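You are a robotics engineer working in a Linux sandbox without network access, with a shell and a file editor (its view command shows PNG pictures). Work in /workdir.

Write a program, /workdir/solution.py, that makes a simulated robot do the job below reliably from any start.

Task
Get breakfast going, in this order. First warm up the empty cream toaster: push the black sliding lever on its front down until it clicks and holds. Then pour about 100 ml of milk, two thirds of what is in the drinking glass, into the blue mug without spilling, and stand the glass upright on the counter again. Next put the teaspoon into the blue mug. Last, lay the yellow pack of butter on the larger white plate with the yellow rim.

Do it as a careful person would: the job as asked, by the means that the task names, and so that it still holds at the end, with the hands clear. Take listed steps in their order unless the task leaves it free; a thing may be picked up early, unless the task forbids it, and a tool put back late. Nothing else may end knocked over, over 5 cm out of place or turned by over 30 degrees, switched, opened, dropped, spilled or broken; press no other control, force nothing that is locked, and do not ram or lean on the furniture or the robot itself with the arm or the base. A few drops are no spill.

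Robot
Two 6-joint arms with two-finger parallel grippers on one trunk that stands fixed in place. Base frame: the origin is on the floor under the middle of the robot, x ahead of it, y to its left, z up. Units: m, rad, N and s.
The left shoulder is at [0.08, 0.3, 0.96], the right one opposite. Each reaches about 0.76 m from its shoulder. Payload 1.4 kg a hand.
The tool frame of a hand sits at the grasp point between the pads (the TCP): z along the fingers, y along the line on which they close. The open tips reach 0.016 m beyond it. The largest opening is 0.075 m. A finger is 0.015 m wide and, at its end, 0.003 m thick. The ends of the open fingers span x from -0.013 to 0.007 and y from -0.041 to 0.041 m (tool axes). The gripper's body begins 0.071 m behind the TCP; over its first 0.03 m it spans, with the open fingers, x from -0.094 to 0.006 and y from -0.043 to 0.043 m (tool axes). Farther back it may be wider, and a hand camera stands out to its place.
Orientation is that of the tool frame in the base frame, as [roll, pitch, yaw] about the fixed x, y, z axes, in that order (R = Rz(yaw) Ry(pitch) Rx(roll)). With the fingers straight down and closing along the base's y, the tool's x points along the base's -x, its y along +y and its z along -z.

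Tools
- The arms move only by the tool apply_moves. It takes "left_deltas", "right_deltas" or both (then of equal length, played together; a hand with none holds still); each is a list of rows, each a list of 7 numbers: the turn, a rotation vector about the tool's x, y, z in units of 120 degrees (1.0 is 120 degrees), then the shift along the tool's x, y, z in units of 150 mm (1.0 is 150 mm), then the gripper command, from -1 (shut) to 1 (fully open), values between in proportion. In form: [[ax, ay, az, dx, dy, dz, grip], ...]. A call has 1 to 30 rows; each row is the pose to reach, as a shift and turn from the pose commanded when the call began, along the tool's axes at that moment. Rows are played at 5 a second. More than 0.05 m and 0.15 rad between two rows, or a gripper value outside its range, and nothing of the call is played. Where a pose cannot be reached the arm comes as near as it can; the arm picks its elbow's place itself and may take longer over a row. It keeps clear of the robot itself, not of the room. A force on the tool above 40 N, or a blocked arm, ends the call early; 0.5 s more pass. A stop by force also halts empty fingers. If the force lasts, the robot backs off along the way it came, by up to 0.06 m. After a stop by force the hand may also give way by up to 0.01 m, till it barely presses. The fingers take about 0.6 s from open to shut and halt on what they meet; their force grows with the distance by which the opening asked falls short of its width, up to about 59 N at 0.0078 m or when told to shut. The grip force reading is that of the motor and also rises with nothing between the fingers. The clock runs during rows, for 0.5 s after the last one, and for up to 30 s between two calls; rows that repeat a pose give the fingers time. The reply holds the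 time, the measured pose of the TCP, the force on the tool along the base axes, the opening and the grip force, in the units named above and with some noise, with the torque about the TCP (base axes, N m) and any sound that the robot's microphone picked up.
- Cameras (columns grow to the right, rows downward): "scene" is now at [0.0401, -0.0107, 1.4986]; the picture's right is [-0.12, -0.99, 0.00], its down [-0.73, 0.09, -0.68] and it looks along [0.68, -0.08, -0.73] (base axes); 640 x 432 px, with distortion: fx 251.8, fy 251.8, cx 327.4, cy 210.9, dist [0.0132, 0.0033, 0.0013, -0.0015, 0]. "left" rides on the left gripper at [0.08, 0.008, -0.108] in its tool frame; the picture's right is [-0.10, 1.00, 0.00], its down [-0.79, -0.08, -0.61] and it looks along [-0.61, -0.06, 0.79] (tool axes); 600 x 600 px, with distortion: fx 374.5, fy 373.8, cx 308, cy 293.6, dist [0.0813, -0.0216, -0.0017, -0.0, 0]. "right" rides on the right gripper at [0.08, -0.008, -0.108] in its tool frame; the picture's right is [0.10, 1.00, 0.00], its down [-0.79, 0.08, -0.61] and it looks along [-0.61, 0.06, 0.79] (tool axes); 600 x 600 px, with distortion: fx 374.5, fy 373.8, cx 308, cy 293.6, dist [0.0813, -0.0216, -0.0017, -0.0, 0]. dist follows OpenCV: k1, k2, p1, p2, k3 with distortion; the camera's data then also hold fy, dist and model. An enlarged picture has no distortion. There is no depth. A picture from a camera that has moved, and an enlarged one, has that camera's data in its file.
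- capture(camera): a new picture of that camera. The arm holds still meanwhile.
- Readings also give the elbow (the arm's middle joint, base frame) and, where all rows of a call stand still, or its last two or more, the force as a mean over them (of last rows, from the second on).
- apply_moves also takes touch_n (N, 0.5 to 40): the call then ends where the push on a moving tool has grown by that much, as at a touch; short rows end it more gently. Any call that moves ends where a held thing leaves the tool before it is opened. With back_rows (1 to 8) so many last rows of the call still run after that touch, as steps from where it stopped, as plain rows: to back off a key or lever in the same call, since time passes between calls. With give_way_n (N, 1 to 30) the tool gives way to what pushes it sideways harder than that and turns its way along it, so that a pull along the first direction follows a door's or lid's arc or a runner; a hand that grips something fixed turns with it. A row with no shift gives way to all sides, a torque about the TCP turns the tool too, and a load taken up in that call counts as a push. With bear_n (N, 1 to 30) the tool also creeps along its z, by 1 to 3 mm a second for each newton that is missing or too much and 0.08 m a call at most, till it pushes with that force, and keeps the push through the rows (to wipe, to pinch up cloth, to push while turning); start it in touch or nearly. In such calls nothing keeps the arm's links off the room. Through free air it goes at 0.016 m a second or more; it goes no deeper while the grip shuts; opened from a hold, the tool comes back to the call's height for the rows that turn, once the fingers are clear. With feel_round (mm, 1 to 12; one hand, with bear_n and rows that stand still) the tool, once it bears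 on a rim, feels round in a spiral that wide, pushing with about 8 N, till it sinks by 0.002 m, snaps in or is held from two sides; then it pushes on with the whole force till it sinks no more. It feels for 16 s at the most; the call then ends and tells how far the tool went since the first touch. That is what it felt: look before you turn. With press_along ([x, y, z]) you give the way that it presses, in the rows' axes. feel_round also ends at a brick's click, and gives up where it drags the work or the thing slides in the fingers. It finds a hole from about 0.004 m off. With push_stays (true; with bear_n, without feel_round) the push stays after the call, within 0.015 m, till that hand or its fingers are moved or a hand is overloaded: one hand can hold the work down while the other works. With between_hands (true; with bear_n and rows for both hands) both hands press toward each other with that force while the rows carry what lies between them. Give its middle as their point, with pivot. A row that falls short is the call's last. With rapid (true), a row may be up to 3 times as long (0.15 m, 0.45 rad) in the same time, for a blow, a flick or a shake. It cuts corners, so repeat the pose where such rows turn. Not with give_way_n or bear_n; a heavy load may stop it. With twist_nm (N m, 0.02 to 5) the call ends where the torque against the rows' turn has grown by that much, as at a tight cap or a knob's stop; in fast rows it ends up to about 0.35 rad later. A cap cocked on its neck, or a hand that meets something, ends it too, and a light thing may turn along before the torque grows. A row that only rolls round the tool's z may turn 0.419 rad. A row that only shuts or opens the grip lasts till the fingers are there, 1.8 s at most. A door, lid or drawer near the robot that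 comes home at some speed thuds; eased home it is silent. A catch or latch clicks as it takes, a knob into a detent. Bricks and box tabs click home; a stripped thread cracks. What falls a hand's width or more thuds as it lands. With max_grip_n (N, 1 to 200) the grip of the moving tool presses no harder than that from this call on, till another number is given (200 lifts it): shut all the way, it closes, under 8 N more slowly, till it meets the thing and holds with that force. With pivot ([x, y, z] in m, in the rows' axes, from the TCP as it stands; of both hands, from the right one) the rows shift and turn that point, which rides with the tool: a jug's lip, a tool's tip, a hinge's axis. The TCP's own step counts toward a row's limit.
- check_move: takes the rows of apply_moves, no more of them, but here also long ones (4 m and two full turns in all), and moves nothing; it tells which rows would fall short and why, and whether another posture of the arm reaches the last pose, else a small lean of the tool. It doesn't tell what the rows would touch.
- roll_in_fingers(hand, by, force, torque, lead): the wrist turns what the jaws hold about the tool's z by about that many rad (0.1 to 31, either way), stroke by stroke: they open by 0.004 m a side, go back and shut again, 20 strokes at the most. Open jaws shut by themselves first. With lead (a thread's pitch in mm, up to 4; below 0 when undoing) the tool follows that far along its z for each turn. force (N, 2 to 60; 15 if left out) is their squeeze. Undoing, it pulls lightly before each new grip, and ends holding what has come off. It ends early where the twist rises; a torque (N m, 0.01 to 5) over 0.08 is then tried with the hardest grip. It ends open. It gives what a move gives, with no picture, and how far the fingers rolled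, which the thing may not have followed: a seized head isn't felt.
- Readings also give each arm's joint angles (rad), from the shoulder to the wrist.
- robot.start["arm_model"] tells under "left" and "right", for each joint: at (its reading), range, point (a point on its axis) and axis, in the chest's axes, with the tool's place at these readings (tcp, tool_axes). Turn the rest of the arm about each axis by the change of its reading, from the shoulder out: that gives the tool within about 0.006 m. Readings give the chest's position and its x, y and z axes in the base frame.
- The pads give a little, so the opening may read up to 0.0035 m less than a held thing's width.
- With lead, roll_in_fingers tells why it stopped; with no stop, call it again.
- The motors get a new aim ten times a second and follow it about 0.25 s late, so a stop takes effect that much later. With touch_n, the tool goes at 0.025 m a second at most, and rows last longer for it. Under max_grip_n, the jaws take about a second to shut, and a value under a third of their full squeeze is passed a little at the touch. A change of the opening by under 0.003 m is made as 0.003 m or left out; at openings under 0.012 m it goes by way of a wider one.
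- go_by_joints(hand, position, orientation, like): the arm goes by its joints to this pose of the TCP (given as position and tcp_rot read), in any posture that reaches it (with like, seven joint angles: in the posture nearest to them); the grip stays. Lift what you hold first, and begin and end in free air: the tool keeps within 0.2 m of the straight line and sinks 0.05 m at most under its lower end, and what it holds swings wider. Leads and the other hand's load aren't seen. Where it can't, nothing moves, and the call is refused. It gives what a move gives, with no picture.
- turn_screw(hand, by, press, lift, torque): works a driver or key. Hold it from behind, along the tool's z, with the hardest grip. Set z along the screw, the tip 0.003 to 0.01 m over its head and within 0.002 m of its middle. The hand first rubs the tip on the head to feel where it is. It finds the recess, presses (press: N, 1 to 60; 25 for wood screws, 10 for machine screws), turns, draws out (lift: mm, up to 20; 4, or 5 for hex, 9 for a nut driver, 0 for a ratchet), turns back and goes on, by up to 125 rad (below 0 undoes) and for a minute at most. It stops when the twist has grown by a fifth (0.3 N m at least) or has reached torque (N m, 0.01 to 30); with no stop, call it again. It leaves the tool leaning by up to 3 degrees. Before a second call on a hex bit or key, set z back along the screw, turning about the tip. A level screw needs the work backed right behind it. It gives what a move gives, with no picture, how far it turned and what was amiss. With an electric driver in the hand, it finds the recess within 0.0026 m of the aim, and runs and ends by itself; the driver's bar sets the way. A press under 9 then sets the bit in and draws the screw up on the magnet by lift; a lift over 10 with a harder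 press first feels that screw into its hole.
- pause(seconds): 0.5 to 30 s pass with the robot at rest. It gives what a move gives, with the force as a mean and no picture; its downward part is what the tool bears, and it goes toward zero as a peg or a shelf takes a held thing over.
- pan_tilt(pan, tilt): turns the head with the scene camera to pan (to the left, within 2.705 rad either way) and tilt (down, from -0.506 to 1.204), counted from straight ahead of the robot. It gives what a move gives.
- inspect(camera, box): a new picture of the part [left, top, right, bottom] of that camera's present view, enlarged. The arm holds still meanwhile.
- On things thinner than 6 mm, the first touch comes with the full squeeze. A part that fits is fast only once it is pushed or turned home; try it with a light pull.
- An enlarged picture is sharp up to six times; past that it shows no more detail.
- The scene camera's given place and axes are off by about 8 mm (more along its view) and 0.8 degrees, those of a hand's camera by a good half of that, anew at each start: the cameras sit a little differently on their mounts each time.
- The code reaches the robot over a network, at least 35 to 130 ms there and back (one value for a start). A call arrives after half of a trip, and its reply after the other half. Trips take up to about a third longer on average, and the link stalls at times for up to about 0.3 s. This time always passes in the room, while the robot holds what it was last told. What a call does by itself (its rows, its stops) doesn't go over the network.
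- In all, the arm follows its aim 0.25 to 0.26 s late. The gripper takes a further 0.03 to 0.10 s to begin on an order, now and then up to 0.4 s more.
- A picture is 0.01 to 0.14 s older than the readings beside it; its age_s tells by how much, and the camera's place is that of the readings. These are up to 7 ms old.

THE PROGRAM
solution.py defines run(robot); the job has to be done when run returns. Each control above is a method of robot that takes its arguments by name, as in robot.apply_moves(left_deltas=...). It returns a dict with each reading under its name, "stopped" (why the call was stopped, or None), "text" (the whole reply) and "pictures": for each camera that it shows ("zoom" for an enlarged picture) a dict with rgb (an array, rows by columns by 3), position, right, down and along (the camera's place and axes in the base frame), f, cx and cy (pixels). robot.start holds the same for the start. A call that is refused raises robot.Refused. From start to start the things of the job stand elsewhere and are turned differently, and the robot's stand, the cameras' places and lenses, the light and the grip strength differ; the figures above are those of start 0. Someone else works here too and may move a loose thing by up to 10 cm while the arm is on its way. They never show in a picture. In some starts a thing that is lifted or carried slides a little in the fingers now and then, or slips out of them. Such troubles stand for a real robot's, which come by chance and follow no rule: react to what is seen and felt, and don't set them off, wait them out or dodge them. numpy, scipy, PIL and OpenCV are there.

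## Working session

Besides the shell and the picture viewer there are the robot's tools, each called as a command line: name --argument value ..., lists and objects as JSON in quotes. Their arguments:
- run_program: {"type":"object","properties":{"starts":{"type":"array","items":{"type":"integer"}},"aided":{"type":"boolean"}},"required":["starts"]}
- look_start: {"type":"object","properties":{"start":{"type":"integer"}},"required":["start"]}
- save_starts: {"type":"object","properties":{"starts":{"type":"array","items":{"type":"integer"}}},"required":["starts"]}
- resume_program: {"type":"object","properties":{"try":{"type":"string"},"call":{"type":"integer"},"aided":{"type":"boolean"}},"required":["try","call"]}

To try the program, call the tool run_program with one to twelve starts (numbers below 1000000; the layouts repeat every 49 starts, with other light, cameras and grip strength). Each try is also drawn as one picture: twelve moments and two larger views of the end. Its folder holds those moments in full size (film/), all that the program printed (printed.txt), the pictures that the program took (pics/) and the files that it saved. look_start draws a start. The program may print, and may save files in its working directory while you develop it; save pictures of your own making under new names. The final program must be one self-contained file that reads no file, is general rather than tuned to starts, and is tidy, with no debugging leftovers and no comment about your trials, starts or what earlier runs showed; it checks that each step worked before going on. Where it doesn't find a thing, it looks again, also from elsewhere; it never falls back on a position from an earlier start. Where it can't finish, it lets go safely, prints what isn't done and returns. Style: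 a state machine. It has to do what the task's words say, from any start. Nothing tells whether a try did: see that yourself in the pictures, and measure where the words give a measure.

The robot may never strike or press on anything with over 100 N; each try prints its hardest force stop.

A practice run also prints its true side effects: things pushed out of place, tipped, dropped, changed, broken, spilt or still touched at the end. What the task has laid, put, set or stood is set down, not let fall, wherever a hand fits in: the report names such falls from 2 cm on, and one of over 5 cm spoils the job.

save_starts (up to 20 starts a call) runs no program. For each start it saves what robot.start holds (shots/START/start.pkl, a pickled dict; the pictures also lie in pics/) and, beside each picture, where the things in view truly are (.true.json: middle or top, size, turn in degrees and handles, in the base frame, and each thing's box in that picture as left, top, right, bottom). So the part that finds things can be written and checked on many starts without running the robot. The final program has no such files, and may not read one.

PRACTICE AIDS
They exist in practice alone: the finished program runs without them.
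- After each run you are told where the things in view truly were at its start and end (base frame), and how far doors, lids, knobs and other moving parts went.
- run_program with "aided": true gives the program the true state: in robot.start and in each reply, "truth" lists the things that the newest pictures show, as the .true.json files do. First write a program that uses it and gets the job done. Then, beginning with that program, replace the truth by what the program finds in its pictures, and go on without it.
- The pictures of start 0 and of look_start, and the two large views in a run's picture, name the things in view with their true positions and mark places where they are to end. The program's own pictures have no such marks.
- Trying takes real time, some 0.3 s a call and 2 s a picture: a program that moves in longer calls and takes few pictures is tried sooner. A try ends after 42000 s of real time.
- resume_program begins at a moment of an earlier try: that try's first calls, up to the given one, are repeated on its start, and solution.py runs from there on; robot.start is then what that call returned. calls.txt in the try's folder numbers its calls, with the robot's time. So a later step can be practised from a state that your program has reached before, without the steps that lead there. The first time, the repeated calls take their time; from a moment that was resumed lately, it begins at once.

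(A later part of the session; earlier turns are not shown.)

```bash
cd /workdir && cat src/40_room.py src/50_arm.py
```

```text
# ---------------------------------------------------------------- what is in the way: each solid is a function that gives distances to it
def beyond(*excess):
    return np.sqrt(sum(np.maximum(e, 0) ** 2 for e in excess)) + np.minimum(np.maximum.reduce(excess), 0)


def block(T, low, high):
    middle, half = (np.array(high) + low) / 2, (np.array(high) - low) / 2
    return lambda p: beyond(*np.moveaxis(np.abs((p - T[:3, 3]) @ T[:3, :3] - middle) - half, -1, 0))


def turned(foot, profile):
    """A round solid on the counter, from the distance to its profile."""
    return lambda p: profile(np.hypot(p[..., 0] - foot[0], p[..., 1] - foot[1]), p[..., 2] - COUNTER)


def union(*solids):
    return lambda p: np.minimum.reduce([solid(p) for solid in solids])


def plate_height(radius):
    return np.interp(radius, [0.08, PLATE_RADIUS], [PLATE_FLOOR, 0.018])


def plate_solid(centre):
    return turned(centre, lambda r, h: beyond(r - PLATE_RADIUS, h - plate_height(r)))


def glass_solid(foot):
    return turned(foot, lambda r, h: beyond(r - GLASS_RADIUS, h - GLASS_HEIGHT))


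def mug_solid(foot, handles):
    cup = turned(foot, lambda r, h: np.minimum(beyond(np.abs(r - MUG_RADIUS + 0.002) - 0.002, h - MUG_HEIGHT), beyond(r - MUG_RADIUS, h - MUG_FLOOR)))
    return union(cup, *[block(lying([*foot[:2], angle]), (MUG_RADIUS, -0.012, 0.015), (0.081, 0.012, 0.074)) for angle in handles])


def butter_solid(frame):
    return block(frame, BUTTER * (-0.5, -0.5, 0), BUTTER * (0.5, 0.5, 1))


def spoon_solid(frame):
    return block(frame, (-0.07, -0.014, 0), (0.07, 0.014, 0.014))


def toaster_solid(frame):
    body = block(frame, (-TOASTER[0] + 0.025, -TOASTER[1] / 2 + 0.025, 0), (-0.025, TOASTER[1] / 2 - 0.025, TOASTER[2] - 0.025))
    return union(lambda p: body(p) - 0.025, block(frame, (0, -0.04, 0.024), (0.013, 0.042, 0.05)))


def lever_solid(toaster, drop):
    return block(toaster, (0, -0.018, LEVER_TOP - drop - 0.012), (LEVER_OUT, 0.018, LEVER_TOP - drop))


class Room(dict):
    """The solids by name."""

    def without(self, *names):
        return Room({name: solid for name, solid in self.items() if name not in names})

    def distance(self, points):
        return union(*self.values())(points)

    def clutter(self, counter_map):
        """Whatever else stands on the counter: the columns that hide the stone from the head and are no known solid."""
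        grid, eye = Grid((0.3, -0.85), (1.0, 0.6), 0.01), counter_map.eye
        levels, feet = np.arange(32)[:, None, None, None] * grid.cell, grid.points()
        shadows = eye + (feet + levels * UP - eye) * (eye[2] - COUNTER) / (eye[2] - COUNTER - levels)
        stone = sample(counter_map.stone, (shadows[..., 1::-1] - counter_map.grid.low[::-1]) / counter_map.grid.cell) > 0.5
        known = self.without("counter").distance(feet + (eye - feet) * levels[:20] / (eye[2] - COUNTER)).min(0) < 0.015
        on_top = np.maximum.accumulate(ndimage.binary_opening(stone[0], np.ones((1, 5))), axis=0)
        columns = np.minimum.accumulate(~stone, axis=0) & on_top & ~known
        columns = ndimage.binary_opening(columns, np.ones((3, 3, 3)))
        field = (ndimage.distance_transform_edt(~columns) - 1) * grid.cell if columns.any() else np.ones(columns.shape)
        return lambda p: ndimage.map_coordinates(field, np.moveaxis((p - on_counter(grid.low))[..., [2, 0, 1]], -1, 0) / grid.cell, order=1, cval=1.0)


def balls(points, radius):
    points = np.reshape(points, (-1, 3))
    return np.column_stack([points, np.full(len(points), radius)])


def carried(T, shape):
    return np.column_stack([carry(T, shape[:, :3]), shape[:, 3]])


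def finger_points(opening, side):
    depths = np.linspace(FINGER[0, 0], FINGER[-1, 0], 9)
    front, back, thickness = (np.interp(-depths, -FINGER[:, 0], FINGER[:, k]) for k in (1, 2, 3))
    return np.concatenate([np.column_stack([front + (back - front) * across, side * (opening / 2 + out * thickness), depths])
                           for across, out in ((0, 0), (0, 1), (0.5, 0), (0.5, 1), (1, 0), (1, 1))])


def hand_balls(opening):
    """The hand as balls in the tool frame. They grow with their distance from the tips, as the doubt about their place does."""
    body = np.column_stack(combinations(np.linspace(-0.079, -0.009, 4), np.linspace(-0.032, 0.032, 4), [-0.086]))
    hand = np.vstack([balls([finger_points(opening, side) for side in (-1, 1)], 0), balls(body, 0.016),
                      balls([[-0.044, 0, z] for z in (-0.12, -0.15)], 0.033), balls([[x, 0, -0.115] for x in (0.01, 0.035, 0.06)], 0.008),
                      balls([[0.09, y, -0.122] for y in (-0.008, 0.008)], 0.016)])
    hand[:, 3] += 0.04 * np.maximum(np.hypot(hand[:, 0], hand[:, 2]) - 0.03, 0)
    return hand


def gap(T, shape, room):
    """How far a shape of balls, carried by each of the poses, stays from the room's solids."""
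    return (room.distance(carry(T, shape[:, :3])) - shape[:, 3]).min(-1)


# ---------------------------------------------------------------- moving
class Slip(Trouble):
    """The held thing has left the fingers."""


def rows_along(path, step):
    """Lists of poses for the calls that follow a path, at most `step` (m) apart, setting off and coming to rest gently."""
    moves = np.array([between(a, b) for a, b in zip(path, path[1:])])
    lengths = np.maximum(np.linalg.norm(moves[:, :3], axis=1), np.linalg.norm(moves[:, 3:], axis=1) / 3.5) + 1e-9
    run = np.concatenate([[0], np.cumsum(lengths)])
    calls = int(np.ceil(run[-1] / step / 24))
    count = int(np.ceil(run[-1] / step / calls)) + 2
    pace = np.minimum(np.minimum(np.arange(count) + 1, count - np.arange(count)), 3)
    for call in range(calls):
        places = np.interp((call + np.cumsum(pace) / pace.sum()) / calls * run[-1], run, np.arange(len(run)))
        poses = [nudged(path[k], (place - k) * moves[k]) for place in places for k in [min(int(place), len(moves) - 1)]]
        yield poses + poses[-1:]


class Load:
    """A held thing: its frame in the tool frame, its shape as balls in its own frame, its weight (N) and where that acts."""

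    def __init__(self, name, frame, shape, weight, middle):
        self.name, self.frame, self.shape, self.weight, self.middle = name, frame, shape, weight, np.array(middle, float)

    @property
    def balls(self):
        return carried(self.frame, self.shape)


def straight(first, last, count=6):
    return [nudged(first, share * between(first, last)) for share in np.linspace(0, 1, count)]


class Arm:
    """One arm, moved and read in the frame of the counter's map."""

    FAST, STEADY, SLOW = 0.03, 0.014, 0.005

    def __init__(self, robot, side):
        self.robot, self.side = robot, side
        self.kinematics = Kinematics(robot.start["arm_model"][side], np.array(robot.start["chest position"]))
        self.error = PoseError(self.kinematics)
        self.note(robot.start)
        self.aim, self.asked = self.read, OPEN
        self.given_mount = self.mount = inverse(self.read) @ View(robot.start["pictures"][side]).T
        self.calibrated, self.load = False, None

    def note(self, reply):
        self.read = pose(reply[f"{self.side}_position"], Rotation.from_euler("xyz", reply[f"{self.side}_tcp_rot"]).as_matrix())
        self.opening, self.force = reply[f"{self.side}_opening"], np.array(reply[f"{self.side}_contact_force"])

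    @property
    def pose(self):
        return self.error.true(self.read)

    def play(self, aims, touching=False, **options):
        """One call through poses as the motors read them. A stop is trouble unless a touch is expected."""
        moves = [inverse(self.aim) @ aim for aim in aims]
        rows = [[*turn_vector(move[:3, :3]) / np.radians(120), *move[:3, 3] / 0.15, 2 * self.asked / OPEN - 1] for move in moves]
        reply = self.robot.apply_moves(**{f"{self.side}_deltas": [[float(value) for value in row] for row in rows]}, **options)
        self.note(reply)
        astray = not touching and np.linalg.norm((aims[-1] - self.read)[:3, 3]) > 0.03
        self.aim = self.read if reply["stopped"] or astray else aims[-1]
        if reply["stopped"] and not touching:
            raise Trouble(f"the {self.side} arm was stopped: {reply['stopped']}")
        return reply

    def grip(self, opening, **options):
        self.asked = opening
        return self.play([self.aim] * 5, **options)

    def glide(self, aims, step):
        for poses in rows_along([self.aim, *aims], step):
            self.play(poses)

    def command(self, T, bearing_load=True):
        """What to ask for so that the hand, sagging under its load, comes to this pose."""
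        read = self.error.read(T)
        if self.load is None or not bearing_load:
            return read
        return self.kinematics.bent(read, self.kinematics.give(read, carry(self.load.frame, self.load.middle), self.load.weight * UP))

    def follow(self, path, step):
        self.glide([self.command(T) for T in path], step)

    def urged(self, goal, share=1.0):
        """The present command, with what the joints lack of the goal added to it."""
        now, wanted = self.kinematics.solve(np.array([self.read, self.error.read(goal)]))[0]
        return self.kinematics.bent(self.aim, share * (wanted - now))

    def settle(self, goal, within):
        """Makes up for what friction leaves of the way to the goal."""
        for _ in range(4):
            miss = between(self.read, self.error.read(goal))
            if max(np.linalg.norm(miss[:3]), 0.12 * np.linalg.norm(miss[3:])) < within:
                return
            if np.linalg.norm(miss[:3]) > 0.025 or np.linalg.norm(miss[3:]) > 0.12:
                raise Trouble(f"the {self.side} arm is held up")
            self.play([self.urged(goal, 0.8)] * 2)

    def go(self, goal, step, within=None):
        self.follow([goal], step)
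        if within:
            self.settle(goal, within)

    def parts(self):
        """The arm as convex parts, each a set of points."""
        corners = np.column_stack(combinations(*[[-1, 1]] * 3))
        hand = [finger_points(self.opening, -1), finger_points(self.opening, 1), RAIL,
                corners * (0.03, 0.03, 0.05) + (-0.044, 0, -0.15), corners * (0.06, 0.014, 0.012) + (0.045, 0, -0.12)]
        joints = [self.kinematics.base, *self.kinematics.solve(self.pose)[2]]
        return [carry(self.pose, part) for part in hand] + [np.vstack([0.04 * corners + a, 0.04 * corners + b]) for a, b in zip(joints, joints[1:])]

    def solid(self, T, opening):
        """The hand and the wrist at a pose, as a solid for the other arm to keep clear of."""
        shape = np.vstack([carried(T, hand_balls(opening)), balls(self.kinematics.solve(T)[2][1:], 0.045)])
        return lambda p: (distance.cdist(p.reshape(-1, 3), shape[:, :3]) - shape[:, 3]).min(1).reshape(p.shape[:-1]) - 0.003

    def gap(self, T, room, opening=None, load=None):
        """How far the arm, with the hand at each of these poses, stays from the room's solids."""
        shape = hand_balls(self.opening if opening is None else opening)
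        joints = self.kinematics.solve(T)[2]
        forearm = [joints[..., :1, :] * share + joints[..., 1:2, :] * (1 - share) for share in (0.25, 0.5)]
        links = room.distance(np.concatenate([joints[..., 1:, :]] + forearm, -2)).min(-1) - 0.045
        return np.minimum(gap(T, shape if load is None else np.vstack([shape, load.balls]), room), links)

    def route(self, stops, level):
        """Poses through the stops: by the joints, or straight where the load has to stay level."""
        path = [stops[0]]
        for first, last in zip(stops, stops[1:]):
            a, b = self.kinematics.solve(np.array([first, last]))[0]
            count = 2 + int(np.linalg.norm((last - first)[:3, 3]) / 0.02 + np.abs(b - a).max() / 0.15)
            if level:
                path += straight(first, last, count)[1:]
            else:
                path += [self.kinematics.chain(q)[0] for q in np.linspace(a, b, count)[1:-1]] + [last]

    def way(self, start, goal, room, level=False):
        """The shortest of some detours that keeps clear of the room, and by how much it misses the wanted clearance."""
        ends = self.gap(np.array([start, goal]), room, load=self.load)
        aside = lambda T, back, up: shifted(T, up * UP - back * heading(bearing(T[:3, 3] - self.kinematics.base)))
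        middle = self.route([start, goal], level)
        middle, detours = middle[len(middle) // 2], [[]]
        for back, up in sorted(zip(*combinations([0, 0.05, 0.1, 0.18], [0, 0.04, 0.08, 0.13, 0.19])), key=lambda d: np.hypot(*d))[1:]:
            raised = [aside(T, back, up) for T in (start, middle, goal)]
            detours += [raised[1:2], raised[:1], raised[2:], raised[::2]]
        best = (None, -np.inf)
        for stops in detours:
            if all(self.kinematics.slack(T) > 0.004 for T in stops):
                path = self.route([start, *stops, goal], level)
                apart = np.linalg.norm(path[:, None, :3, 3] - np.array([start, goal])[:, :3, 3], axis=-1)
                wanted = np.minimum((np.minimum(ends, 0.02) - 0.003 + 0.2 * apart).min(1), 0.03)
                spare = (self.gap(path, room, load=self.load) - wanted).min()
                if spare > best[1] and self.kinematics.slack(path[1:]).min() > -0.001:
                    best = (path, spare)
                if best[1] >= 0:
                    break
        return best

    def travel(self, goal, room, step=FAST, level=False):
        path, spare = self.way(self.pose, goal, room, level)
        if spare < -0.015:
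            raise Trouble(f"the {self.side} arm has no free way")
        self.follow(path[1:], step)

    def look(self, counter_map):
        """A view of the hand's camera. It also tells where the hand truly is, if it is located on the map."""
        view = View(self.robot.capture(camera=self.side)["pictures"][self.side])
        self.read = view.T @ inverse(self.given_mount)
        view.T = self.mount
        view.hide([RAIL, finger_points(self.opening, -1), finger_points(self.opening, 1)], 3 if self.calibrated else 20)
        view.T = self.pose @ self.mount
        view.located = counter_map.locate(view)
        if view.located:
            self.error.learn(self.read, view.T @ inverse(self.mount))
        return view

    def calibrate(self, view):
        """Corrects the camera's mount from a view that shows the open fingertips against something light."""
        tips, seen = TIP + np.outer([-1, 1], [0, self.opening / 2 + 0.002, 0]), []
        for column, row in np.int32(view.project(tips, self.given_mount)):
            patch = cv2.resize(view.grey[row - 32:row + 48, column - 40:column + 40], None, fx=4, fy=4, interpolation=cv2.INTER_CUBIC)
            dark = cv2.morphologyEx((patch < np.mean(np.percentile(patch, (5, 90)))).astype(np.uint8), cv2.MORPH_OPEN, np.ones((9, 9)))
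            finger = [pixels_of(part) for part in blobs(dark, 2000) if part[-1].any() and not part[0].any()]
            if not finger:
                return
            top = finger[0][:, 1].min()
            end = finger[0][finger[0][:, 1] < top + 40]
            if np.ptp(end[:, 0]) > 80:
                return
            seen.append(np.array([end[end[:, 1] < top + 10, 0].mean() + 0.5, top]) / 4 - 0.5 + (column - 40, row - 32))
        misfit = lambda step: np.concatenate([(view.project(tips, nudged(self.given_mount, step)) - seen).ravel() / 0.4, step[:3] / 0.004, step[3:] / 0.008])
        best = optimize.least_squares(misfit, np.zeros(6), x_scale=0.01)
        if best.cost < 15:
            self.mount, self.calibrated = nudged(self.given_mount, best.x), True
            if view.located:
                self.error.learn(self.read, view.T @ inverse(self.mount))

    def choose(self, poses, cost, room, least, opening=None, load=None):
        """The index of the cheapest of these poses that is in reach and clear of the room, or None."""
        order = np.argsort(cost)
        order = order[self.kinematics.slack(poses[order]) > 0.008]
        for batch in np.array_split(order, len(order) // 100 + 1):
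            free = batch[self.gap(poses[batch], room, opening, load) > least] if len(batch) else batch
            if len(free):
                return free[0]
        return None

    def vantage(self, point, room, dip, distance, rise=0.25, swing=0.0):
        """A pose whose camera sees the point from about this distance, `rise` rad above the picture's middle."""
        swings, dips, far = combinations(degrees(-45, 45, 15), degrees(20, 85, 5), distance * np.array([1, 1.1, 1.25, 1.5]))
        R = tool_axes(bearing(point - self.kinematics.base) + swings, dips)
        spot = carry(self.mount, np.outer(far, [0, -np.sin(rise), np.cos(rise)]))
        poses = pose(point - np.einsum("nij,nj->ni", R, spot), R)
        best = self.choose(poses, np.abs(swings - swing) + np.abs(dips - dip) + 2 * (far / distance - 1), room, 0.02, OPEN, self.load)
        if best is None:
            raise Trouble(f"the {self.side} hand finds no place to look from")
        return poses[best]
```

```bash
cd /workdir && cat src/60_plans.py src/70_job.py
```

```text
# ---------------------------------------------------------------- plans
def backed(T, distance):
    """The poses drawn back along their fingers."""
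    return T @ pose((0, 0, -distance))


def cheapest(cost, what):
    if not np.isfinite(cost).any():
        raise Trouble(f"there is no way to {what}")
    return int(np.argmin(cost))


def risk(arm, stages, room, opening, wanted, least, load=None):
    """For rows of poses: the cost of coming near the room or the end of the reach, without limit where they won't do."""
    slack = np.minimum.reduce([arm.kinematics.slack(T) for T in stages])
    cost, able = np.full(len(slack), np.inf), np.flatnonzero(slack > 0.006)
    for T in stages:
        if len(able):
            clear = arm.gap(T[able], room, opening, load)
            cost[able] = np.maximum(np.where(np.isinf(cost[able]), 0, cost[able]), np.maximum(1 - clear / wanted, 0) ** 2)
            cost[able[clear < least]] = np.inf
            able = able[clear >= least]
    return cost + 0.5 * np.clip(1 - slack / 0.025, 0, 1) ** 2


def plan_press(arm, toaster, room):
    """The pose of the shut hand whose fingertips rest on the raised lever."""
    swings, dips = combinations(degrees(-20, 20, 5), degrees(15, 45, 2.5))
    R = tool_axes(bearing(-toaster[:3, 0]) + swings, dips)
    poses = pose(carry(toaster, (0.012, 0, LEVER_TOP)) - R @ TIP, R)
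    stages = [shifted(poses, height * UP) for height in (0.012, -LEVER_TRAVEL)]
    cost = risk(arm, stages, room.without("toaster", "lever"), 0, 0.03, 0.005)
    return poses[cheapest(cost + 0.5 * np.abs(swings) + np.abs(dips - 0.6), "reach the lever")]


def glass_contents():
    """Even cells of the glass's inside, in the frame of its foot, and their volumes in ml."""
    x, y, h = combinations(np.linspace(-1, 1, 41), np.linspace(-1, 1, 41), np.arange(0.0005, GLASS_HEIGHT - GLASS_FLOOR, 0.001))
    bore, inside = BORE + BORE_TAPER * h, np.hypot(x, y) <= 1
    return np.column_stack([x * bore, y * bore, h + GLASS_FLOOR])[inside], 1e3 * (0.05 * bore[inside]) ** 2


def milk_volume(depth):
    return 1e6 * np.pi * depth * (BORE ** 2 + BORE * BORE_TAPER * depth + (BORE_TAPER * depth) ** 2 / 3)


def tilt_keeping(volume):
    """The tilt at which so many ml stand level with the glass's lip."""
    cells, volumes = glass_contents()
    tilts, lip = degrees(0, 90, 2), np.array([BORE + BORE_TAPER * (GLASS_HEIGHT - GLASS_FLOOR), 0, GLASS_HEIGHT])
    kept = [volumes[(cells - lip) @ (-np.sin(tilt), 0, np.cos(tilt)) < 0].sum() for tilt in tilts]
    return np.interp(-volume, -np.array(kept), tilts)


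def glass_balls():
    rings = [circle(GLASS_RADIUS, height, 12) for height in (0, GLASS_HEIGHT)]
    return np.vstack([balls(rings, 0), balls(np.outer([0.034, 0.055, 0.076], UP), GLASS_RADIUS)])


def pouring(mug, toward, spin, tilt, brim):
    """The glass's frame, spun about its axis and tilted toward a bearing, with its lip over the mug from the tilt `brim` on."""
    toward, spin = np.broadcast_arrays(toward, spin)
    early = np.clip(brim - 0.1, 0.5, 1.1)
    height = np.interp(tilt, [0, early, early + 0.35], [0.055, (0.029 + 0.011 / np.cos(early)) / np.tan(early), 0.024])
    ahead = min(-0.012, height * np.tan(tilt) - MUG_RADIUS - 0.011 / np.cos(tilt))
    R = turn(np.multiply.outer(toward, UP)) @ turn([0, tilt, 0])
    lip = mug + ahead * heading(toward) + (MUG_HEIGHT + height) * UP
    return pose(lip - R @ (GLASS_RADIUS, 0, GLASS_HEIGHT), R @ turn(np.multiply.outer(spin, UP)))


def plan_pour(arm, grasp, start, mug, room, brim, last):
    """The bearing to pour toward, the glass's spin and their cost, for a hand at `grasp` in the glass's frame that comes from `start`."""
    toward, aside = combinations(degrees(-180, 170, 10), np.concatenate([degrees(-100, -30, 10), degrees(30, 100, 10)]))
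    spin = aside - bearing(grasp[:3, 2])
    glasses = [pouring(mug, toward, spin, tilt, brim) for tilt in (last + 0.05, brim, brim / 2, 0)]
    stream = turned(mug, lambda r, h: beyond(r - 0.018, h - MUG_HEIGHT - 0.025))
    cost = risk(arm, [glass @ grasp for glass in glasses], Room(room, stream=stream), 2 * GLASS_RADIUS, 0.025, 0.006)
    able = np.flatnonzero(np.isfinite(cost))
    for glass in glasses if len(able) else []:
        cost[able] += np.where(gap(glass[able], glass_balls(), room) > 0.007, 0, np.inf)
        cost[able] += np.maximum(1 - gap(glass[able], glass_balls(), room.without("mug", "counter")) / 0.03, 0) ** 2
    cost += 0.1 * np.abs(wrap(toward + aside - bearing(start[:3, 2]))) + 0.7 * np.linalg.norm((glasses[-1] @ grasp - start)[:, :3, 3], axis=1)
    best = np.argmin(cost)
    return toward[best], spin[best], cost[best]


def plan_glass_grasp(arm, foot, mug, room, brim, last):
    """The hand's pose round the glass, chosen so that it can also pour."""
    options, swings = [], degrees(-80, 80, 5)
    for height, dip in zip(*combinations([0.055, 0.067], degrees(22, 46, 6))):
        R = tool_axes(bearing(foot - arm.kinematics.base) + swings, dip)
        poses = pose(foot + height * UP - 0.002 * R[..., 2], R)
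        stages = [poses, backed(poses, 0.03), backed(poses, 0.06), shifted(poses, 0.03 * UP)]
        cost = risk(arm, stages, room, OPEN, 0.02, 0.004) + 0.2 * np.abs(swings)
        best = np.argmin(cost)
        if np.isfinite(cost[best]):
            pour = plan_pour(arm, shifted(poses[best], -foot), poses[best], mug, room, brim, last)[2]
            options.append((cost[best] + pour + 0.5 * dip + 4 * height, poses[best]))
    return options[cheapest(np.array([cost for cost, _ in options]), "take the glass and pour")][1]


def pinches(frame, pitches, leans, skews):
    """Tool axes that close across a lying thing's length: pitched along it, leaning across it and skewed to it."""
    pitch, lean, skew, flip = combinations(pitches, leans, skews, [0, np.pi])
    about = lambda axis, angle: turn(np.outer(angle, np.eye(3)[axis]))
    return frame[:3, :3] @ about(2, skew) @ about(0, lean) @ about(1, pitch) @ about(2, flip) @ tool_axes(0, np.pi / 2), pitch, lean, skew


def lowered(R, point, opening, floor):
    """Poses whose fingertips are just over the floor's height, with their pads round a point."""
    ends = np.vstack([finger_points(opening, side)[::9] for side in (-1, 1)])
    poses = pose(point - R @ (-0.002, 0, 0.008), R)
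    poses[:, :3, 3] += R[..., 2] * ((floor - carry(poses, ends)[..., 2].min(1)) / np.minimum(R[:, 2, 2], -0.1))[:, None]
    return poses


def plan_spoon_grasp(arm, spoon, room):
    """The hand's pose round the neck of the lying spoon, and its cost."""
    R, pitch, lean, skew = pinches(spoon, degrees(-55, 55, 5), degrees(-30, 30, 5), degrees(-20, 20, 10))
    poses = lowered(R, carry(spoon, (0, 0, 0.01)), PINCH, spoon[2, 3] + 0.0015)
    cost = 0.3 * pitch ** 2 + 3 * lean ** 2 + 3 * skew ** 2
    room = Room(room, counter=lambda p: p[..., 2] - COUNTER + 0.015).without("spoon", *["plate"] * bool(spoon[2, 3] > COUNTER))
    cost += risk(arm, [poses, backed(poses, 0.025)], room, PINCH, 0.015, 0.002) + risk(arm, [backed(poses, 0.05)], room, OPEN, 0.015, 0.002)
    best = np.argmin(cost)
    return poses[best], cost[best]


def spoon_balls():
    along = np.linspace(-0.066, 0.02, 8)
    handle = np.column_stack([along, np.zeros(8), np.interp(along, SPOON_HANDLE[:, 0], SPOON_HANDLE[:, 1])])
    return np.vstack([balls(handle, 0.002), balls([[x, y, 0.008] for x in (0.038, 0.06) for y in (-0.005, 0.005)], 0.008)])


def plan_dip(arm, spoon, mug, room):
    """For a spoon with this frame in the hand: the hand's poses over the mug and with the bowl at its floor, and their cost."""
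    swings, dips, rolls = combinations(degrees(-60, 60, 15), degrees(15, 80, 5), degrees(-100, 100, 20))
    R = tool_axes(bearing(mug - arm.kinematics.base) + swings, dips, rolls)
    axis = R @ spoon[:3, 0]
    steep = np.arcsin(-axis[:, 2])
    tips = mug + (MUG_FLOOR + 0.006) * UP + axis * (1, 1, 0) * 0.03 / np.maximum(-axis[:, 2:], 0.5)
    inside, over = (pose(tip - R @ carry(spoon, SPOON_TIP), R) for tip in (tips, mug + (MUG_HEIGHT + 0.02) * UP))
    cost = np.where(steep > 0.93, 2 * (steep - 1.08) ** 2 + 0.2 * np.abs(swings) + 0.2 * np.abs(rolls), np.inf)
    able = np.flatnonzero(steep > 0.93)
    cost[able] += risk(arm, [inside[able], over[able], backed(inside[able], 0.04)], room, PINCH, 0.02, 0.004)
    best = np.argmin(cost)
    return over[best], inside[best], cost[best]


def spoon_holds(along, angles):
    """Frames of the spoon in a hand that holds its faces at a place along it, the bowl so far turned from the fingers toward the camera."""
    middle = (along, 0, np.interp(along, SPOON_HANDLE[:, 0], SPOON_HANDLE[:, 1]))
    lengthwise = [np.array([[0, side, 0], [0, 0, side], [1, 0, 0]]) for side in (1, -1)]
    return [pose((-0.002, 0, 0.003), turn([0, angle, 0]) @ R) @ pose(-np.array(middle)) for angle in angles for R in lengthwise]


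def sight_of_stone(arm, poses, counter_map):
    """The share of the hand camera's view that shows the stone from near enough to locate it."""
    rays = np.column_stack(combinations(np.linspace(-0.7, 0.7, 7), np.linspace(-0.7, -0.1, 5), [1.0]))
    cameras = poses @ arm.mount
    rays = unit(rays) @ np.swapaxes(cameras[:, :3, :3], 1, 2)
    spots = cameras[:, None, :3, 3] + rays * (COUNTER - cameras[:, None, 2:3, 3]) / np.minimum(rays[..., 2:], -0.01)
    cells = (spots[..., 1::-1] - counter_map.grid.low[::-1]) / counter_map.grid.cell
    return (sample(counter_map.stony.astype(np.float32), cells) * (rays[..., 2] < -0.22)).mean(1)


def plan_pass(giver, taker, holds, plate, room, counter_map):
    """The giver's pose, and the spoon's frame in the taker's hand, for handing the spoon over low above the plate."""
    swings, dips, rolls = combinations(degrees(-50, 70, 10), degrees(0, 70, 10), degrees(-110, 110, 10))
    R = tool_axes(bearing(plate - taker.kinematics.base) - np.sign(taker.kinematics.base[1]) * swings, dips, rolls)
    own, options = giver.solid(giver.pose, 0), []
    for hold, price in holds:
        relative = giver.load.frame @ inverse(hold)
        apart = gap(giver.pose @ np.array([backed(relative, back) for back in (0, 0.025, 0.05)]), hand_balls(2 * PINCH), Room(hand=own)).min()
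        if apart < 0.003:
            continue
        for back, side, height in zip(*combinations([0.02, 0.06, 0.1], [-0.04, 0, 0.04], [0.07, 0.1, 0.13])):
            takes = pose(plate + (-back, side, height) - R @ hold[:3, 3], R)
            gives = takes @ inverse(relative)
            able = np.flatnonzero((taker.kinematics.slack(takes) > 0.015) & (giver.kinematics.slack(gives) > 0.015))
            cost = price + 3 * (back + abs(side)) + 4 * height + max(1 - apart / 0.012, 0) + 0.15 * np.abs(swings[able])
            options += [(value, gives[k], takes[k], hold) for value, k in zip(cost, able)]
    if not options:
        raise Trouble("the hands cannot meet")
    cost, gives, takes, holds = (np.array(column) for column in zip(*options))
    for arm, poses in ((giver, gives), (taker, takes)):
        cost += np.maximum(1 - sight_of_stone(arm, poses, counter_map) / 0.3, 0)
    for batch in np.array_split(np.argsort(cost), len(cost) // 300 + 1):
        total = cost[batch] + risk(giver, [gives[batch], backed(gives[batch], 0.04)], room, PINCH, 0.025, 0.01, giver.load)
        total += risk(taker, [takes[batch], backed(takes[batch], 0.05)], room, 2 * PINCH, 0.025, 0.01)
        if np.isfinite(total).any():
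            return gives[batch[total.argmin()]], holds[batch[total.argmin()]]
    raise Trouble("the hands have no room to meet")


def butter_balls():
    return balls(np.column_stack(combinations(np.linspace(-0.5, 0.5, 5), np.linspace(-0.5, 0.5, 3), [0, 1])) * BUTTER, 0)


def plan_laying(arm, butter, plate, room):
    """For butter with this frame in the hand: the hand's pose that lays it on the plate, and its cost."""
    yaw, short, tilt = combinations(degrees(-180, 170, 10), [0, 0.015, 0.03], degrees(0, 18, 6))
    away = heading(bearing(plate - arm.kinematics.base))
    frames = pose(plate - np.outer(short, away), turn(np.outer(tilt, np.cross(away, UP))) @ turn(np.outer(yaw, UP)))
    frames[:, 2, 3] -= gap(frames, butter_balls(), Room(plate=room["plate"]))
    poses = frames @ inverse(butter)
    lenient = Room(room, plate=lambda p: room["plate"](p) + 0.015, counter=lambda p: room["counter"](p) + 0.01)
    cost = risk(arm, [poses, shifted(poses, 0.025 * UP), backed(poses, 0.04)], lenient, OPEN, 0.02, 0.008)
    cost += 12 * short + 8 * tilt ** 2 + 0.1 * np.abs(wrap(bearing(poses[:, :3, 2]) - bearing(away)))
    best = np.argmin(cost)
    return poses[best], cost[best]


def plan_butter_grasp(arm, butter, plate, room):
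    """The hand's pose round the lying butter from which it can also lay it on the plate, and its cost."""
    R, pitch, lean, skew = pinches(butter, degrees(-55, 55, 5), degrees(-20, 20, 4), degrees(-12, 12, 6))
    poses = lowered(R, carry(butter, (0, 0, 0.02)), OPEN, butter[2, 3] + 0.006)
    corners = carry(inverse(poses) @ butter, np.column_stack(combinations(np.linspace(-0.05, 0.05, 21), [-0.031, 0.031], np.linspace(0, 0.04, 9))))
    near = (corners[..., 2] < 0.018) & (corners[..., 0] < 0.01) & (corners[..., 0] > 0.66 * corners[..., 2] - 0.023)
    low, high = np.where(near, corners[..., 1], 1).min(1), np.where(near, corners[..., 1], -1).max(1)
    poses[:, :3, 3] += R[..., 1] * ((low + high) / 2)[:, None]
    play = (OPEN - high + low) / 2
    cost = np.where((play > 0.002) & (play < 0.01), 0.3 * pitch ** 2 + 200 * (0.0065 - play) + 2 * lean ** 2, np.inf)
    room = room.without("butter")
    lenient = Room(room, counter=lambda p: room["counter"](p) + 0.015).without("spoon", *["plate"] * bool(butter[2, 3] > COUNTER))
    able = np.flatnonzero(np.isfinite(cost))
    cost[able] += risk(arm, [poses[able], backed(poses[able], 0.04), shifted(poses[able], 0.03 * UP)], lenient, OPEN, 0.018, 0.003)
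    best = (None, np.inf)
    for k in np.argsort(cost)[:150]:
        if cost[k] < best[1]:
            total = cost[k] + plan_laying(arm, inverse(poses[k]) @ butter, plate, room)[1]
            best = min(best, (poses[k], total), key=lambda option: option[1])
    return best


# ---------------------------------------------------------------- the job
class Job:
    """A state machine: each state is a method that returns the next one."""

    STRIP = [on_counter((0.58, y), 0.03) for y in (0.27, -0.03, -0.36, -0.62)]

    def __init__(self, robot):
        self.robot = robot
        self.left, self.right = Arm(robot, "left"), Arm(robot, "right")
        self.room = Room(counter=lambda p: p[..., 2] - COUNTER)
        self.head, self.head_error, self.map = None, np.zeros(6), None

    def zoom(self, point, half=0.25):
        """The head's enlarged view of so many metres to either side of a point."""
        (column, row), width = self.head.project(point), half / self.head.pixel_size(point)
        box = np.clip([column - width, row - 0.675 * width, column + width, row + 0.675 * width], 0, self.head.free.shape[::-1] * 2)
        view = View(self.robot.inspect(camera="scene", box=[int(edge) for edge in box])["pictures"]["zoom"])
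        view.T = nudged(view.T, self.head_error)
        return view

    def park_pose(self, arm):
        side = np.sign(arm.kinematics.base[1])
        return pose((0.24, 0.52 * side, 1.0), tool_axes(0.9 * side, 1.3))

    def park(self, arm):
        if np.linalg.norm(between(arm.pose, self.park_pose(arm))[:3]) > 0.04:
            arm.travel(self.park_pose(arm), self.room)

    def locate(self, arm):
        view = arm.look(self.map)
        return view if view.located else None

    def ready(self, arm):
        """Calibrates a hand's camera with the fingertips in front of the plate."""
        arm.grip(OPEN)
        for distance, swing in ((0.25, 0), (0.23, 0.3), (0.27, -0.3)):
            if not arm.calibrated:
                arm.travel(arm.vantage(self.plate + PLATE_FLOOR * UP, self.room, 1.2, distance, 0.1, swing), self.room)
                arm.calibrate(arm.look(self.map))

    def note_mug(self, found):
        self.mug, self.handles = found
        self.room["mug"] = mug_solid(*found)

    def note_glass(self, found):
        self.glass, self.depth = found[:2]
        self.room["glass"] = glass_solid(self.glass)

    def survey(self):
        for arm in (self.left, self.right):
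            arm.go(shifted(arm.pose, (-0.1, 0, 0.015)), arm.FAST)
            arm.go(self.park_pose(arm), arm.FAST)
        self.robot.pan_tilt(pan=0.0, tilt=0.82)
        self.head = View(self.robot.capture(camera="scene")["pictures"]["scene"])
        tiles = [self.zoom(point) for point in self.STRIP]
        self.head_error = seat_head(tiles[1], find_plate(tiles[1]))
        for tile in tiles:
            tile.T = nudged(tile.T, self.head_error)
        self.map, self.plate = CounterMap(tiles), find_plate(tiles[1])
        self.toaster = find_toaster(tiles[0])
        self.note_mug(find_mug(tiles[2]))
        self.note_glass(find_glass(tiles[2]))
        self.butter = find_butter(tiles[0])[0]
        self.spoon = find_spoon(tiles[0], self.STRIP[0], 0.2)[0]
        self.room.update(plate=plate_solid(self.plate), toaster=toaster_solid(self.toaster), lever=lever_solid(self.toaster, 0),
                         butter=butter_solid(self.butter), spoon=spoon_solid(self.spoon))
        self.room["clutter"] = self.room.clutter(self.map)
        return self.press_lever

    def press_lever(self):
        arm = self.left
        self.ready(arm)
        arm.grip(0)
        touch = plan_press(arm, self.toaster, self.room)
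        out = self.toaster[:3, 0]
        arm.travel(shifted(touch, 0.045 * out + 0.005 * UP), self.room)
        view = arm.look(self.map)
        arm.go(shifted(touch, 0.012 * UP), arm.STEADY, 0.002)
        view = arm.look(self.map)
        arm.settle(shifted(touch, 0.01 * UP), 0.002)
        for _ in range(12):
            sunk = touch[2, 3] - arm.pose[2, 3]
            miss = between(arm.pose, shifted(touch, -(sunk + min(0.02, LEVER_TRAVEL + 0.01 - sunk)) * UP))
            reply = arm.play([nudged(arm.aim, share * miss) for share in (0.25, 0.5, 0.75, 1, 1)], touching=True)
            print(np.round(between(touch, arm.pose) * 1000), np.round(between(arm.read, arm.aim) * 1000), arm.force, reply["stopped"], [k for k in reply if "sound" in k])
            arm.look(self.map)
            print('    ', np.round(between(touch, arm.pose) * 1000))
            if "click" in reply["text"] or reply["stopped"] or arm.force[2] > 30:
                print(reply["text"][-300:])
                break
        arm.go(shifted(touch, (arm.pose[2, 3] - touch[2, 3] + 0.012) * UP), arm.STEADY)
        arm.go(shifted(arm.pose, 0.05 * out + 0.01 * UP), arm.STEADY)
        print(lever_drop(arm.look(self.map), self.toaster))
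        self.room["lever"] = lever_solid(self.toaster, LEVER_TRAVEL)
        self.park(arm)
        print(lever_drop(self.zoom(carry(self.toaster, (0, 0, 0.1)), 0.18), self.toaster))
        return self.take_glass

    def take_glass(self):
        arm = self.right
        self.ready(arm)
        volume = milk_volume(self.depth)
        brim, last = tilt_keeping(volume), tilt_keeping(volume / 3)
        room = self.room.without("glass")
        grasp = shifted(plan_glass_grasp(arm, self.glass, self.mug, room, brim, last), -self.glass)
        print("glass", self.glass, self.depth, volume, np.degrees([brim, last]), grasp[:3, 2:].T.round(3))
        arm.travel(backed(shifted(grasp, self.glass), 0.11), self.room)
        for back in (0.055, 0):
            view = arm.look(self.map)
            found = find_glass(view, [(self.glass, self.depth)])
            print(view.located, found)
            self.note_glass(found)
            arm.go(backed(shifted(grasp, self.glass), 0.055), arm.STEADY, 0.0015)
        arm.go(shifted(grasp, self.glass), arm.SLOW)
        arm.look(self.map)
        arm.grip(0, max_grip_n=45)
        print("opening", arm.opening, between(shifted(grasp, self.glass), arm.pose))
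        grasp = shifted(arm.pose, -self.glass)
        arm.look(self.map)
        home = arm.pose
        arm.go(shifted(arm.pose, 0.03 * UP), arm.SLOW)
        arm.look(self.map)
        arm.load = held(glass_balls(), inverse(grasp))
        toward, spin, cost = plan_pour(arm, grasp, self.mug, room, brim, last)
        print("pour", np.degrees([toward, spin]), cost)
        at = lambda tilt: pouring(self.mug, toward, spin, tilt, brim) @ grasp
        arm.travel(at(0), room, arm.STEADY, level=True)
        arm.look(self.map)
        for goal in np.radians([64, 68, 72]):
            arm.follow([at(t) for t in np.linspace(0, brim - 0.12, 12)], arm.STEADY)
            view = arm.look(self.map)
            print("located", view.located, between(at(brim - 0.12), arm.pose).round(3))
            arm.follow([at(t) for t in np.linspace(brim - 0.12, goal, 8)], 0.003)
            view = arm.look(self.map)
            self.zoom(self.mug + 0.08 * UP, 0.15)
            self.robot.pause(seconds=2)
            print("located", view.located, between(at(goal), arm.pose).round(3), np.degrees(np.arccos((arm.pose @ inverse(grasp))[2, 2])))
            arm.follow([at(t) for t in np.linspace(goal, 0, 16)], arm.STEADY)
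            arm.look(self.map)
        arm.travel(shifted(home, 0.02 * UP), room, arm.STEADY, level=True)
        arm.look(self.map)
        arm.go(shifted(home, -0.003 * UP), arm.SLOW)
        arm.grip(OPEN)
        arm.load = None
        arm.go(backed(home, 0.07), arm.SLOW)
        self.park(arm)
        print(find_glass(self.zoom(self.glass, 0.15)))
        return None


def run(robot):
    state = Job(robot).survey
    while state:
        state = state()
```

```bash
cd /workdir && cat dev/x_rec.py dev/lib.py dev/see.py dev/world.py dev/build.py dev/layouts.py; cat /tmp/t10.py; ls runs shots | head -100
```

```text
import pickle as _pk, traceback as _tb
np.set_printoptions(precision=4, suppress=True, linewidth=200)
_LOG = []
class _Rec:
    def __init__(s, robot): s._r = robot; s.start = robot.start; s.Refused = robot.Refused; s.n = 0; s.truth = None
    def __getattr__(s, name):
        f = getattr(s._r, name)
        def call(**kw):
            r = f(**kw); s.n += 1
            s.truth = r.get('truth') or s.truth
            if r.get('stopped'): print('  [%d stopped: %s]' % (s.n, r['stopped']))
            for line in r['text'].splitlines():
                if 'sound' in line.lower() or 'heard' in line.lower(): print('  [%d %s]' % (s.n, line))
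            return r
        return call
def _keep(cls, name, cam):
    f = getattr(cls, name)
    def g(self, *a, **k):
        v = f(self, *a, **k)
        e = dict(cam=cam(self), view=v, n=self.robot.n, truth=self.robot.truth, by=_tb.extract_stack()[-2].name)
        if cls is Arm: e.update(pose=self.pose, read=self.read, mount=self.mount, opening=self.opening)
        _LOG.append(e)
        return v
    setattr(cls, name, g)
_keep(Arm, 'look', lambda s: s.side); _keep(Job, 'zoom', lambda s: 'zoom')
_run = run
def run(robot):
    try: _run(_Rec(robot))
    except Exception: _tb.print_exc(file=__import__('sys').stdout)
    for e in _LOG:
        v = e.pop('view'); e.update(rgb=v.rgb, K=v.K, T=v.T, free=np.packbits(v.free), located=getattr(v, 'located', None))
    _pk.dump(_LOG, open('log.pkl', 'wb'))
import glob, pickle, sys, time
sys.path.insert(0, '/workdir/dev')
from tile import tile
for _f in sorted(glob.glob('/workdir/src/*.py')):
    exec(compile(open(_f).read(), _f, 'exec'))
np.set_printoptions(precision=4, suppress=True, linewidth=200)
def load(run): return pickle.load(open(f'/workdir/runs/{run}/log.pkl', 'rb'))
def truth_of(tr, name):
    c = [t for t in tr or [] if t['name'] == name]
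    return max(c, key=lambda t: t['centre'][1]) if c else None
def read_pose(r, side): return pose(r[side + '_position'], Rotation.from_euler('xyz', r[side + '_tcp_rot']).as_matrix())
def bgr(v): return v.rgb[:, :, ::-1].copy()
def dots(im, px, col=(255, 0, 255), r=1):
    for p in np.reshape(px, (-1, 2)):
        if np.abs(p).max() < 5000: cv2.circle(im, (int(round(p[0] * 8)), int(round(p[1] * 8))), r * 8 if r else 3, col, -1, cv2.LINE_AA, 3)
    return im
def prepared():
    D = pickle.load(open('/tmp/prep.pkl', 'rb'))
    for s, d in D.items():
        for w in d['views']:
            v = View(w['pic']); v.T = w['T']
            if w['cam'] in ('left', 'right'): v.free[420:] = False
            w['view'] = v
    return D
def views(run):
    import os
    if not os.path.isdir('/workdir/runs/'+run): run=os.path.basename(sorted(glob.glob('/workdir/runs/*_start'+run))[-1])
    L=load(run)
    for e in L:
        v=View.__new__(View); v.rgb,v.K,v.T,v.located=e['rgb'],e['K'],e['T'],e['located']
        v.free=np.unpackbits(e['free'])[:v.rgb.shape[0]*v.rgb.shape[1]].reshape(v.rgb.shape[:2])>0
        v.grey=cv2.cvtColor(v.rgb,cv2.COLOR_RGB2GRAY).astype(np.float32); e['view']=v
    return L
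"""see.py run|start cols scale [indices]: montage of a recorded run's views -> /tmp/a.png (hand views turned upright)"""
from lib import *
L=views(sys.argv[1]); idx=eval(sys.argv[4]) if len(sys.argv)>4 else range(len(L))
idx=[i for i in idx if -len(L)<=i<len(L)]
ims=[bgr(L[i]['view']) if L[i]['cam']=='zoom' else bgr(L[i]['view'])[:470][::-1,::-1].copy() for i in idx]
tile('/tmp/a.png',int(sys.argv[2]),float(sys.argv[3]),ims,['%d c%d %s %s'%(i,L[i]['n'],L[i]['by'],{True:'',False:'LOST',None:''}[L[i]['located']]) for i in idx]); print(len(L),'views')
import sys; sys.path.insert(0,'/workdir/dev')
from lib import *
from layouts import layout
import types
def world(s):
    D=layout(s); st=pickle.load(open(f'/workdir/shots/{s}/start.pkl','rb')); rb=types.SimpleNamespace(start=st)
    top=lambda n: max(D[n],key=lambda t:t['centre'][1])
    off={0:np.zeros(3)}; 
    plate=on_counter(top('plate')['centre']); m=top('enamel mug'); yaw=np.radians(m['yaw']); mug=on_counter(m['centre'])-0.0195*heading(yaw)
    glass=on_counter(top('drinking glass')['centre']); b=top('butter pack'); sp=top('teaspoon')
    k=plate-on_counter((0.58,-0.02)) if s!=8 else np.zeros(3)
    toaster=lying([0.657+k[0],0.1875+k[1],np.radians(186)])
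    butter=lying([*b['centre'][:2],np.radians(b['yaw'])]); spoon=lying([*sp['centre'][:2],np.radians(sp['yaw'])])
    cyl=lambda c,R,H: turned(np.array(c)+k[:2],lambda r,h: beyond(r-R,h-H))
    room=Room(counter=lambda p:p[...,2]-COUNTER,plate=plate_solid(plate),toaster=toaster_solid(toaster),lever=lever_solid(toaster,LEVER_TRAVEL),mug=mug_solid(mug,[yaw]),glass=glass_solid(glass),butter=butter_solid(butter),spoon=spoon_solid(spoon),
      clutter=union(cyl((0.814,-0.136),0.1,0.22),cyl((0.74,-0.5),0.095,0.3),cyl((0.555,-0.63),0.05,0.08)))
    return types.SimpleNamespace(left=Arm(rb,'left'),right=Arm(rb,'right'),room=room,plate=plate,mug=mug,glass=glass,toaster=toaster,butter=butter,spoon=spoon)
if __name__=='__main__':
  vol=milk_volume(0.055); brim,last=tilt_keeping(vol),tilt_keeping(vol/3); print(vol,np.degrees([brim,last]))
  for s in range(40):
    w=world(s); t0=time.time(); o=[]
    T=plan_press(w.left,w.toaster,w.room); o.append('press dip %.0f'%np.degrees(np.arcsin(-T[2,2])))
    try:
        room=w.room.without('glass'); G=plan_glass_grasp(w.right,w.glass,w.mug,room,brim,last); g=shifted(G,-w.glass)
        tw,sp,c=plan_pour(w.right,g,w.mug,room,brim,last)
        o.append('grasp az %.0f dip %.0f h %.3f gap %.3f | toward %.0f aside %.0f cost %.2f'%(np.degrees(bearing(G[:3,2])),np.degrees(np.arcsin(-G[2,2])),g[2,3],w.right.gap(G,room,OPEN),np.degrees(tw),np.degrees(wrap(sp+bearing(g[:3,2]))),c))
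    except Trouble as e: o.append(str(e))
    print(s,*o,'%.1fs'%(time.time()-t0))
"""build.py [extra files]: src/*.py (+ extras) -> solution.py"""
import glob,sys
parts=[open(f).read() for f in sorted(glob.glob('/workdir/src/*.py'))+sys.argv[1:]]
text=''.join(parts)
compile(text,'solution.py','exec')
open('/workdir/solution.py','w').write(text)
print(len(text.splitlines()),'lines')
import json,glob,numpy as np
def layout(s):
    T=[]
    for f in glob.glob(f'/workdir/shots/{s}/pics/*.true.json'): T+=json.load(open(f))['things']
    D={}
    for t in T:
        if 'centre' not in t and 'top' not in t: continue
        n=t['name']
        D.setdefault(n,[])
        if not any(u.get('centre',u.get('top'))==t.get('centre',t.get('top')) for u in D[n]): D[n].append(t)
    return D
if __name__=='__main__':
    for s in range(40):
        D=layout(s); o=[]
        def f(n,k=0):
            if n not in D: return '-'
            c=sorted(D[n],key=lambda t:-t.get('centre',t.get('top'))[1])
            if k>=len(c): return '-'
            t=c[k]; p=t.get('centre',t.get('top')); return '%.0f,%.0f,%.0f'%(p[0]*100,p[1]*100,t.get('yaw',0))
        print(s,'T',f('toaster'),'P',f('plate'),'G',f('drinking glass'),'M',f('enamel mug'),'Y',f('enamel mug',1),'S',f('teaspoon'),'B',f('butter pack'),'K',f('kettle'),'J',f('coffee jug'))
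import sys; sys.path.insert(0,'/workdir/dev')
from world import *
L=views('0'); M=CounterMap([e['view'] for e in L[:4]])
ang=lambda T:'az %.0f dip %.0f'%(np.degrees(bearing(T[:3,2])),np.degrees(np.arcsin(-T[2,2])))
for s in range(40):
    w=world(s); t0=time.time(); o=[]; w.room['glass']=glass_solid(w.glass)
    G,c=plan_spoon_grasp(w.left,w.spoon,w.room); f=inverse(G)@w.spoon
    o.append('S %s lean %.0f c %.2f'%(ang(G),np.degrees(np.arcsin(abs(G[2,1]))),c))
    room=w.room.without('spoon')
    w.left.load=Load('spoon',f,spoon_balls(),0.2,(0,0,0))
    holds=[(h,plan_dip(w.right,h,w.mug,room)[2]) for h in spoon_holds(-0.05,degrees(0,45,15))]
    try:
        g,h=plan_pass(w.left,w.right,[x for x in holds if np.isfinite(x[1])],w.plate,room,M); t=g@f@inverse(h)
        over,ins,c=plan_dip(w.right,h,w.mug,room)
        o.append('| give %s take %s at %s th %.0f see %.1f %.1f | dip %s c %.2f'%(ang(g),ang(t),((g@f)[:3,3]-w.plate).round(2),np.degrees(np.arcsin(h[0,0])),sight_of_stone(w.left,g[None],M)[0],sight_of_stone(w.right,t[None],M)[0],ang(ins),c))
    except Trouble as e: o.append(str(e))
    t1=time.time(); w.left.load=None
    B,c=plan_butter_grasp(w.left,w.butter,w.plate,room)
    if B is None: o.append('| B none')
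    else:
        P,c2=plan_laying(w.left,inverse(B)@w.butter,w.plate,room.without('butter')); F=P@inverse(B)@w.butter
        o.append('| B %s lean %.0f c %.1f lay off %.0f tilt %.0f'%(ang(B),np.degrees(np.arcsin(abs(B[2,1]))),c,1000*np.hypot(*(F[:2,3]-w.plate[:2])),np.degrees(np.arccos(min(1,F[2,2])))))
    print(s,*o,'%.1f+%.1fs'%(t1-t0,time.time()-t1))
runs:
003_start0
004_start0
005_start1
006_start0
006_start1
006_start4
007_start51
007_start52
007_start54
007_start56
007_start62
007_start63
007_start73
007_start74
008_start49
009_start0

shots:
0
1
10
11
12
13
14
15
16
17
18
19
2
20
21
22
23
24
25
26
27
28
29
3
30
31
32
33
34
35
36
37
38
39
4
5
6
7
8
9
```

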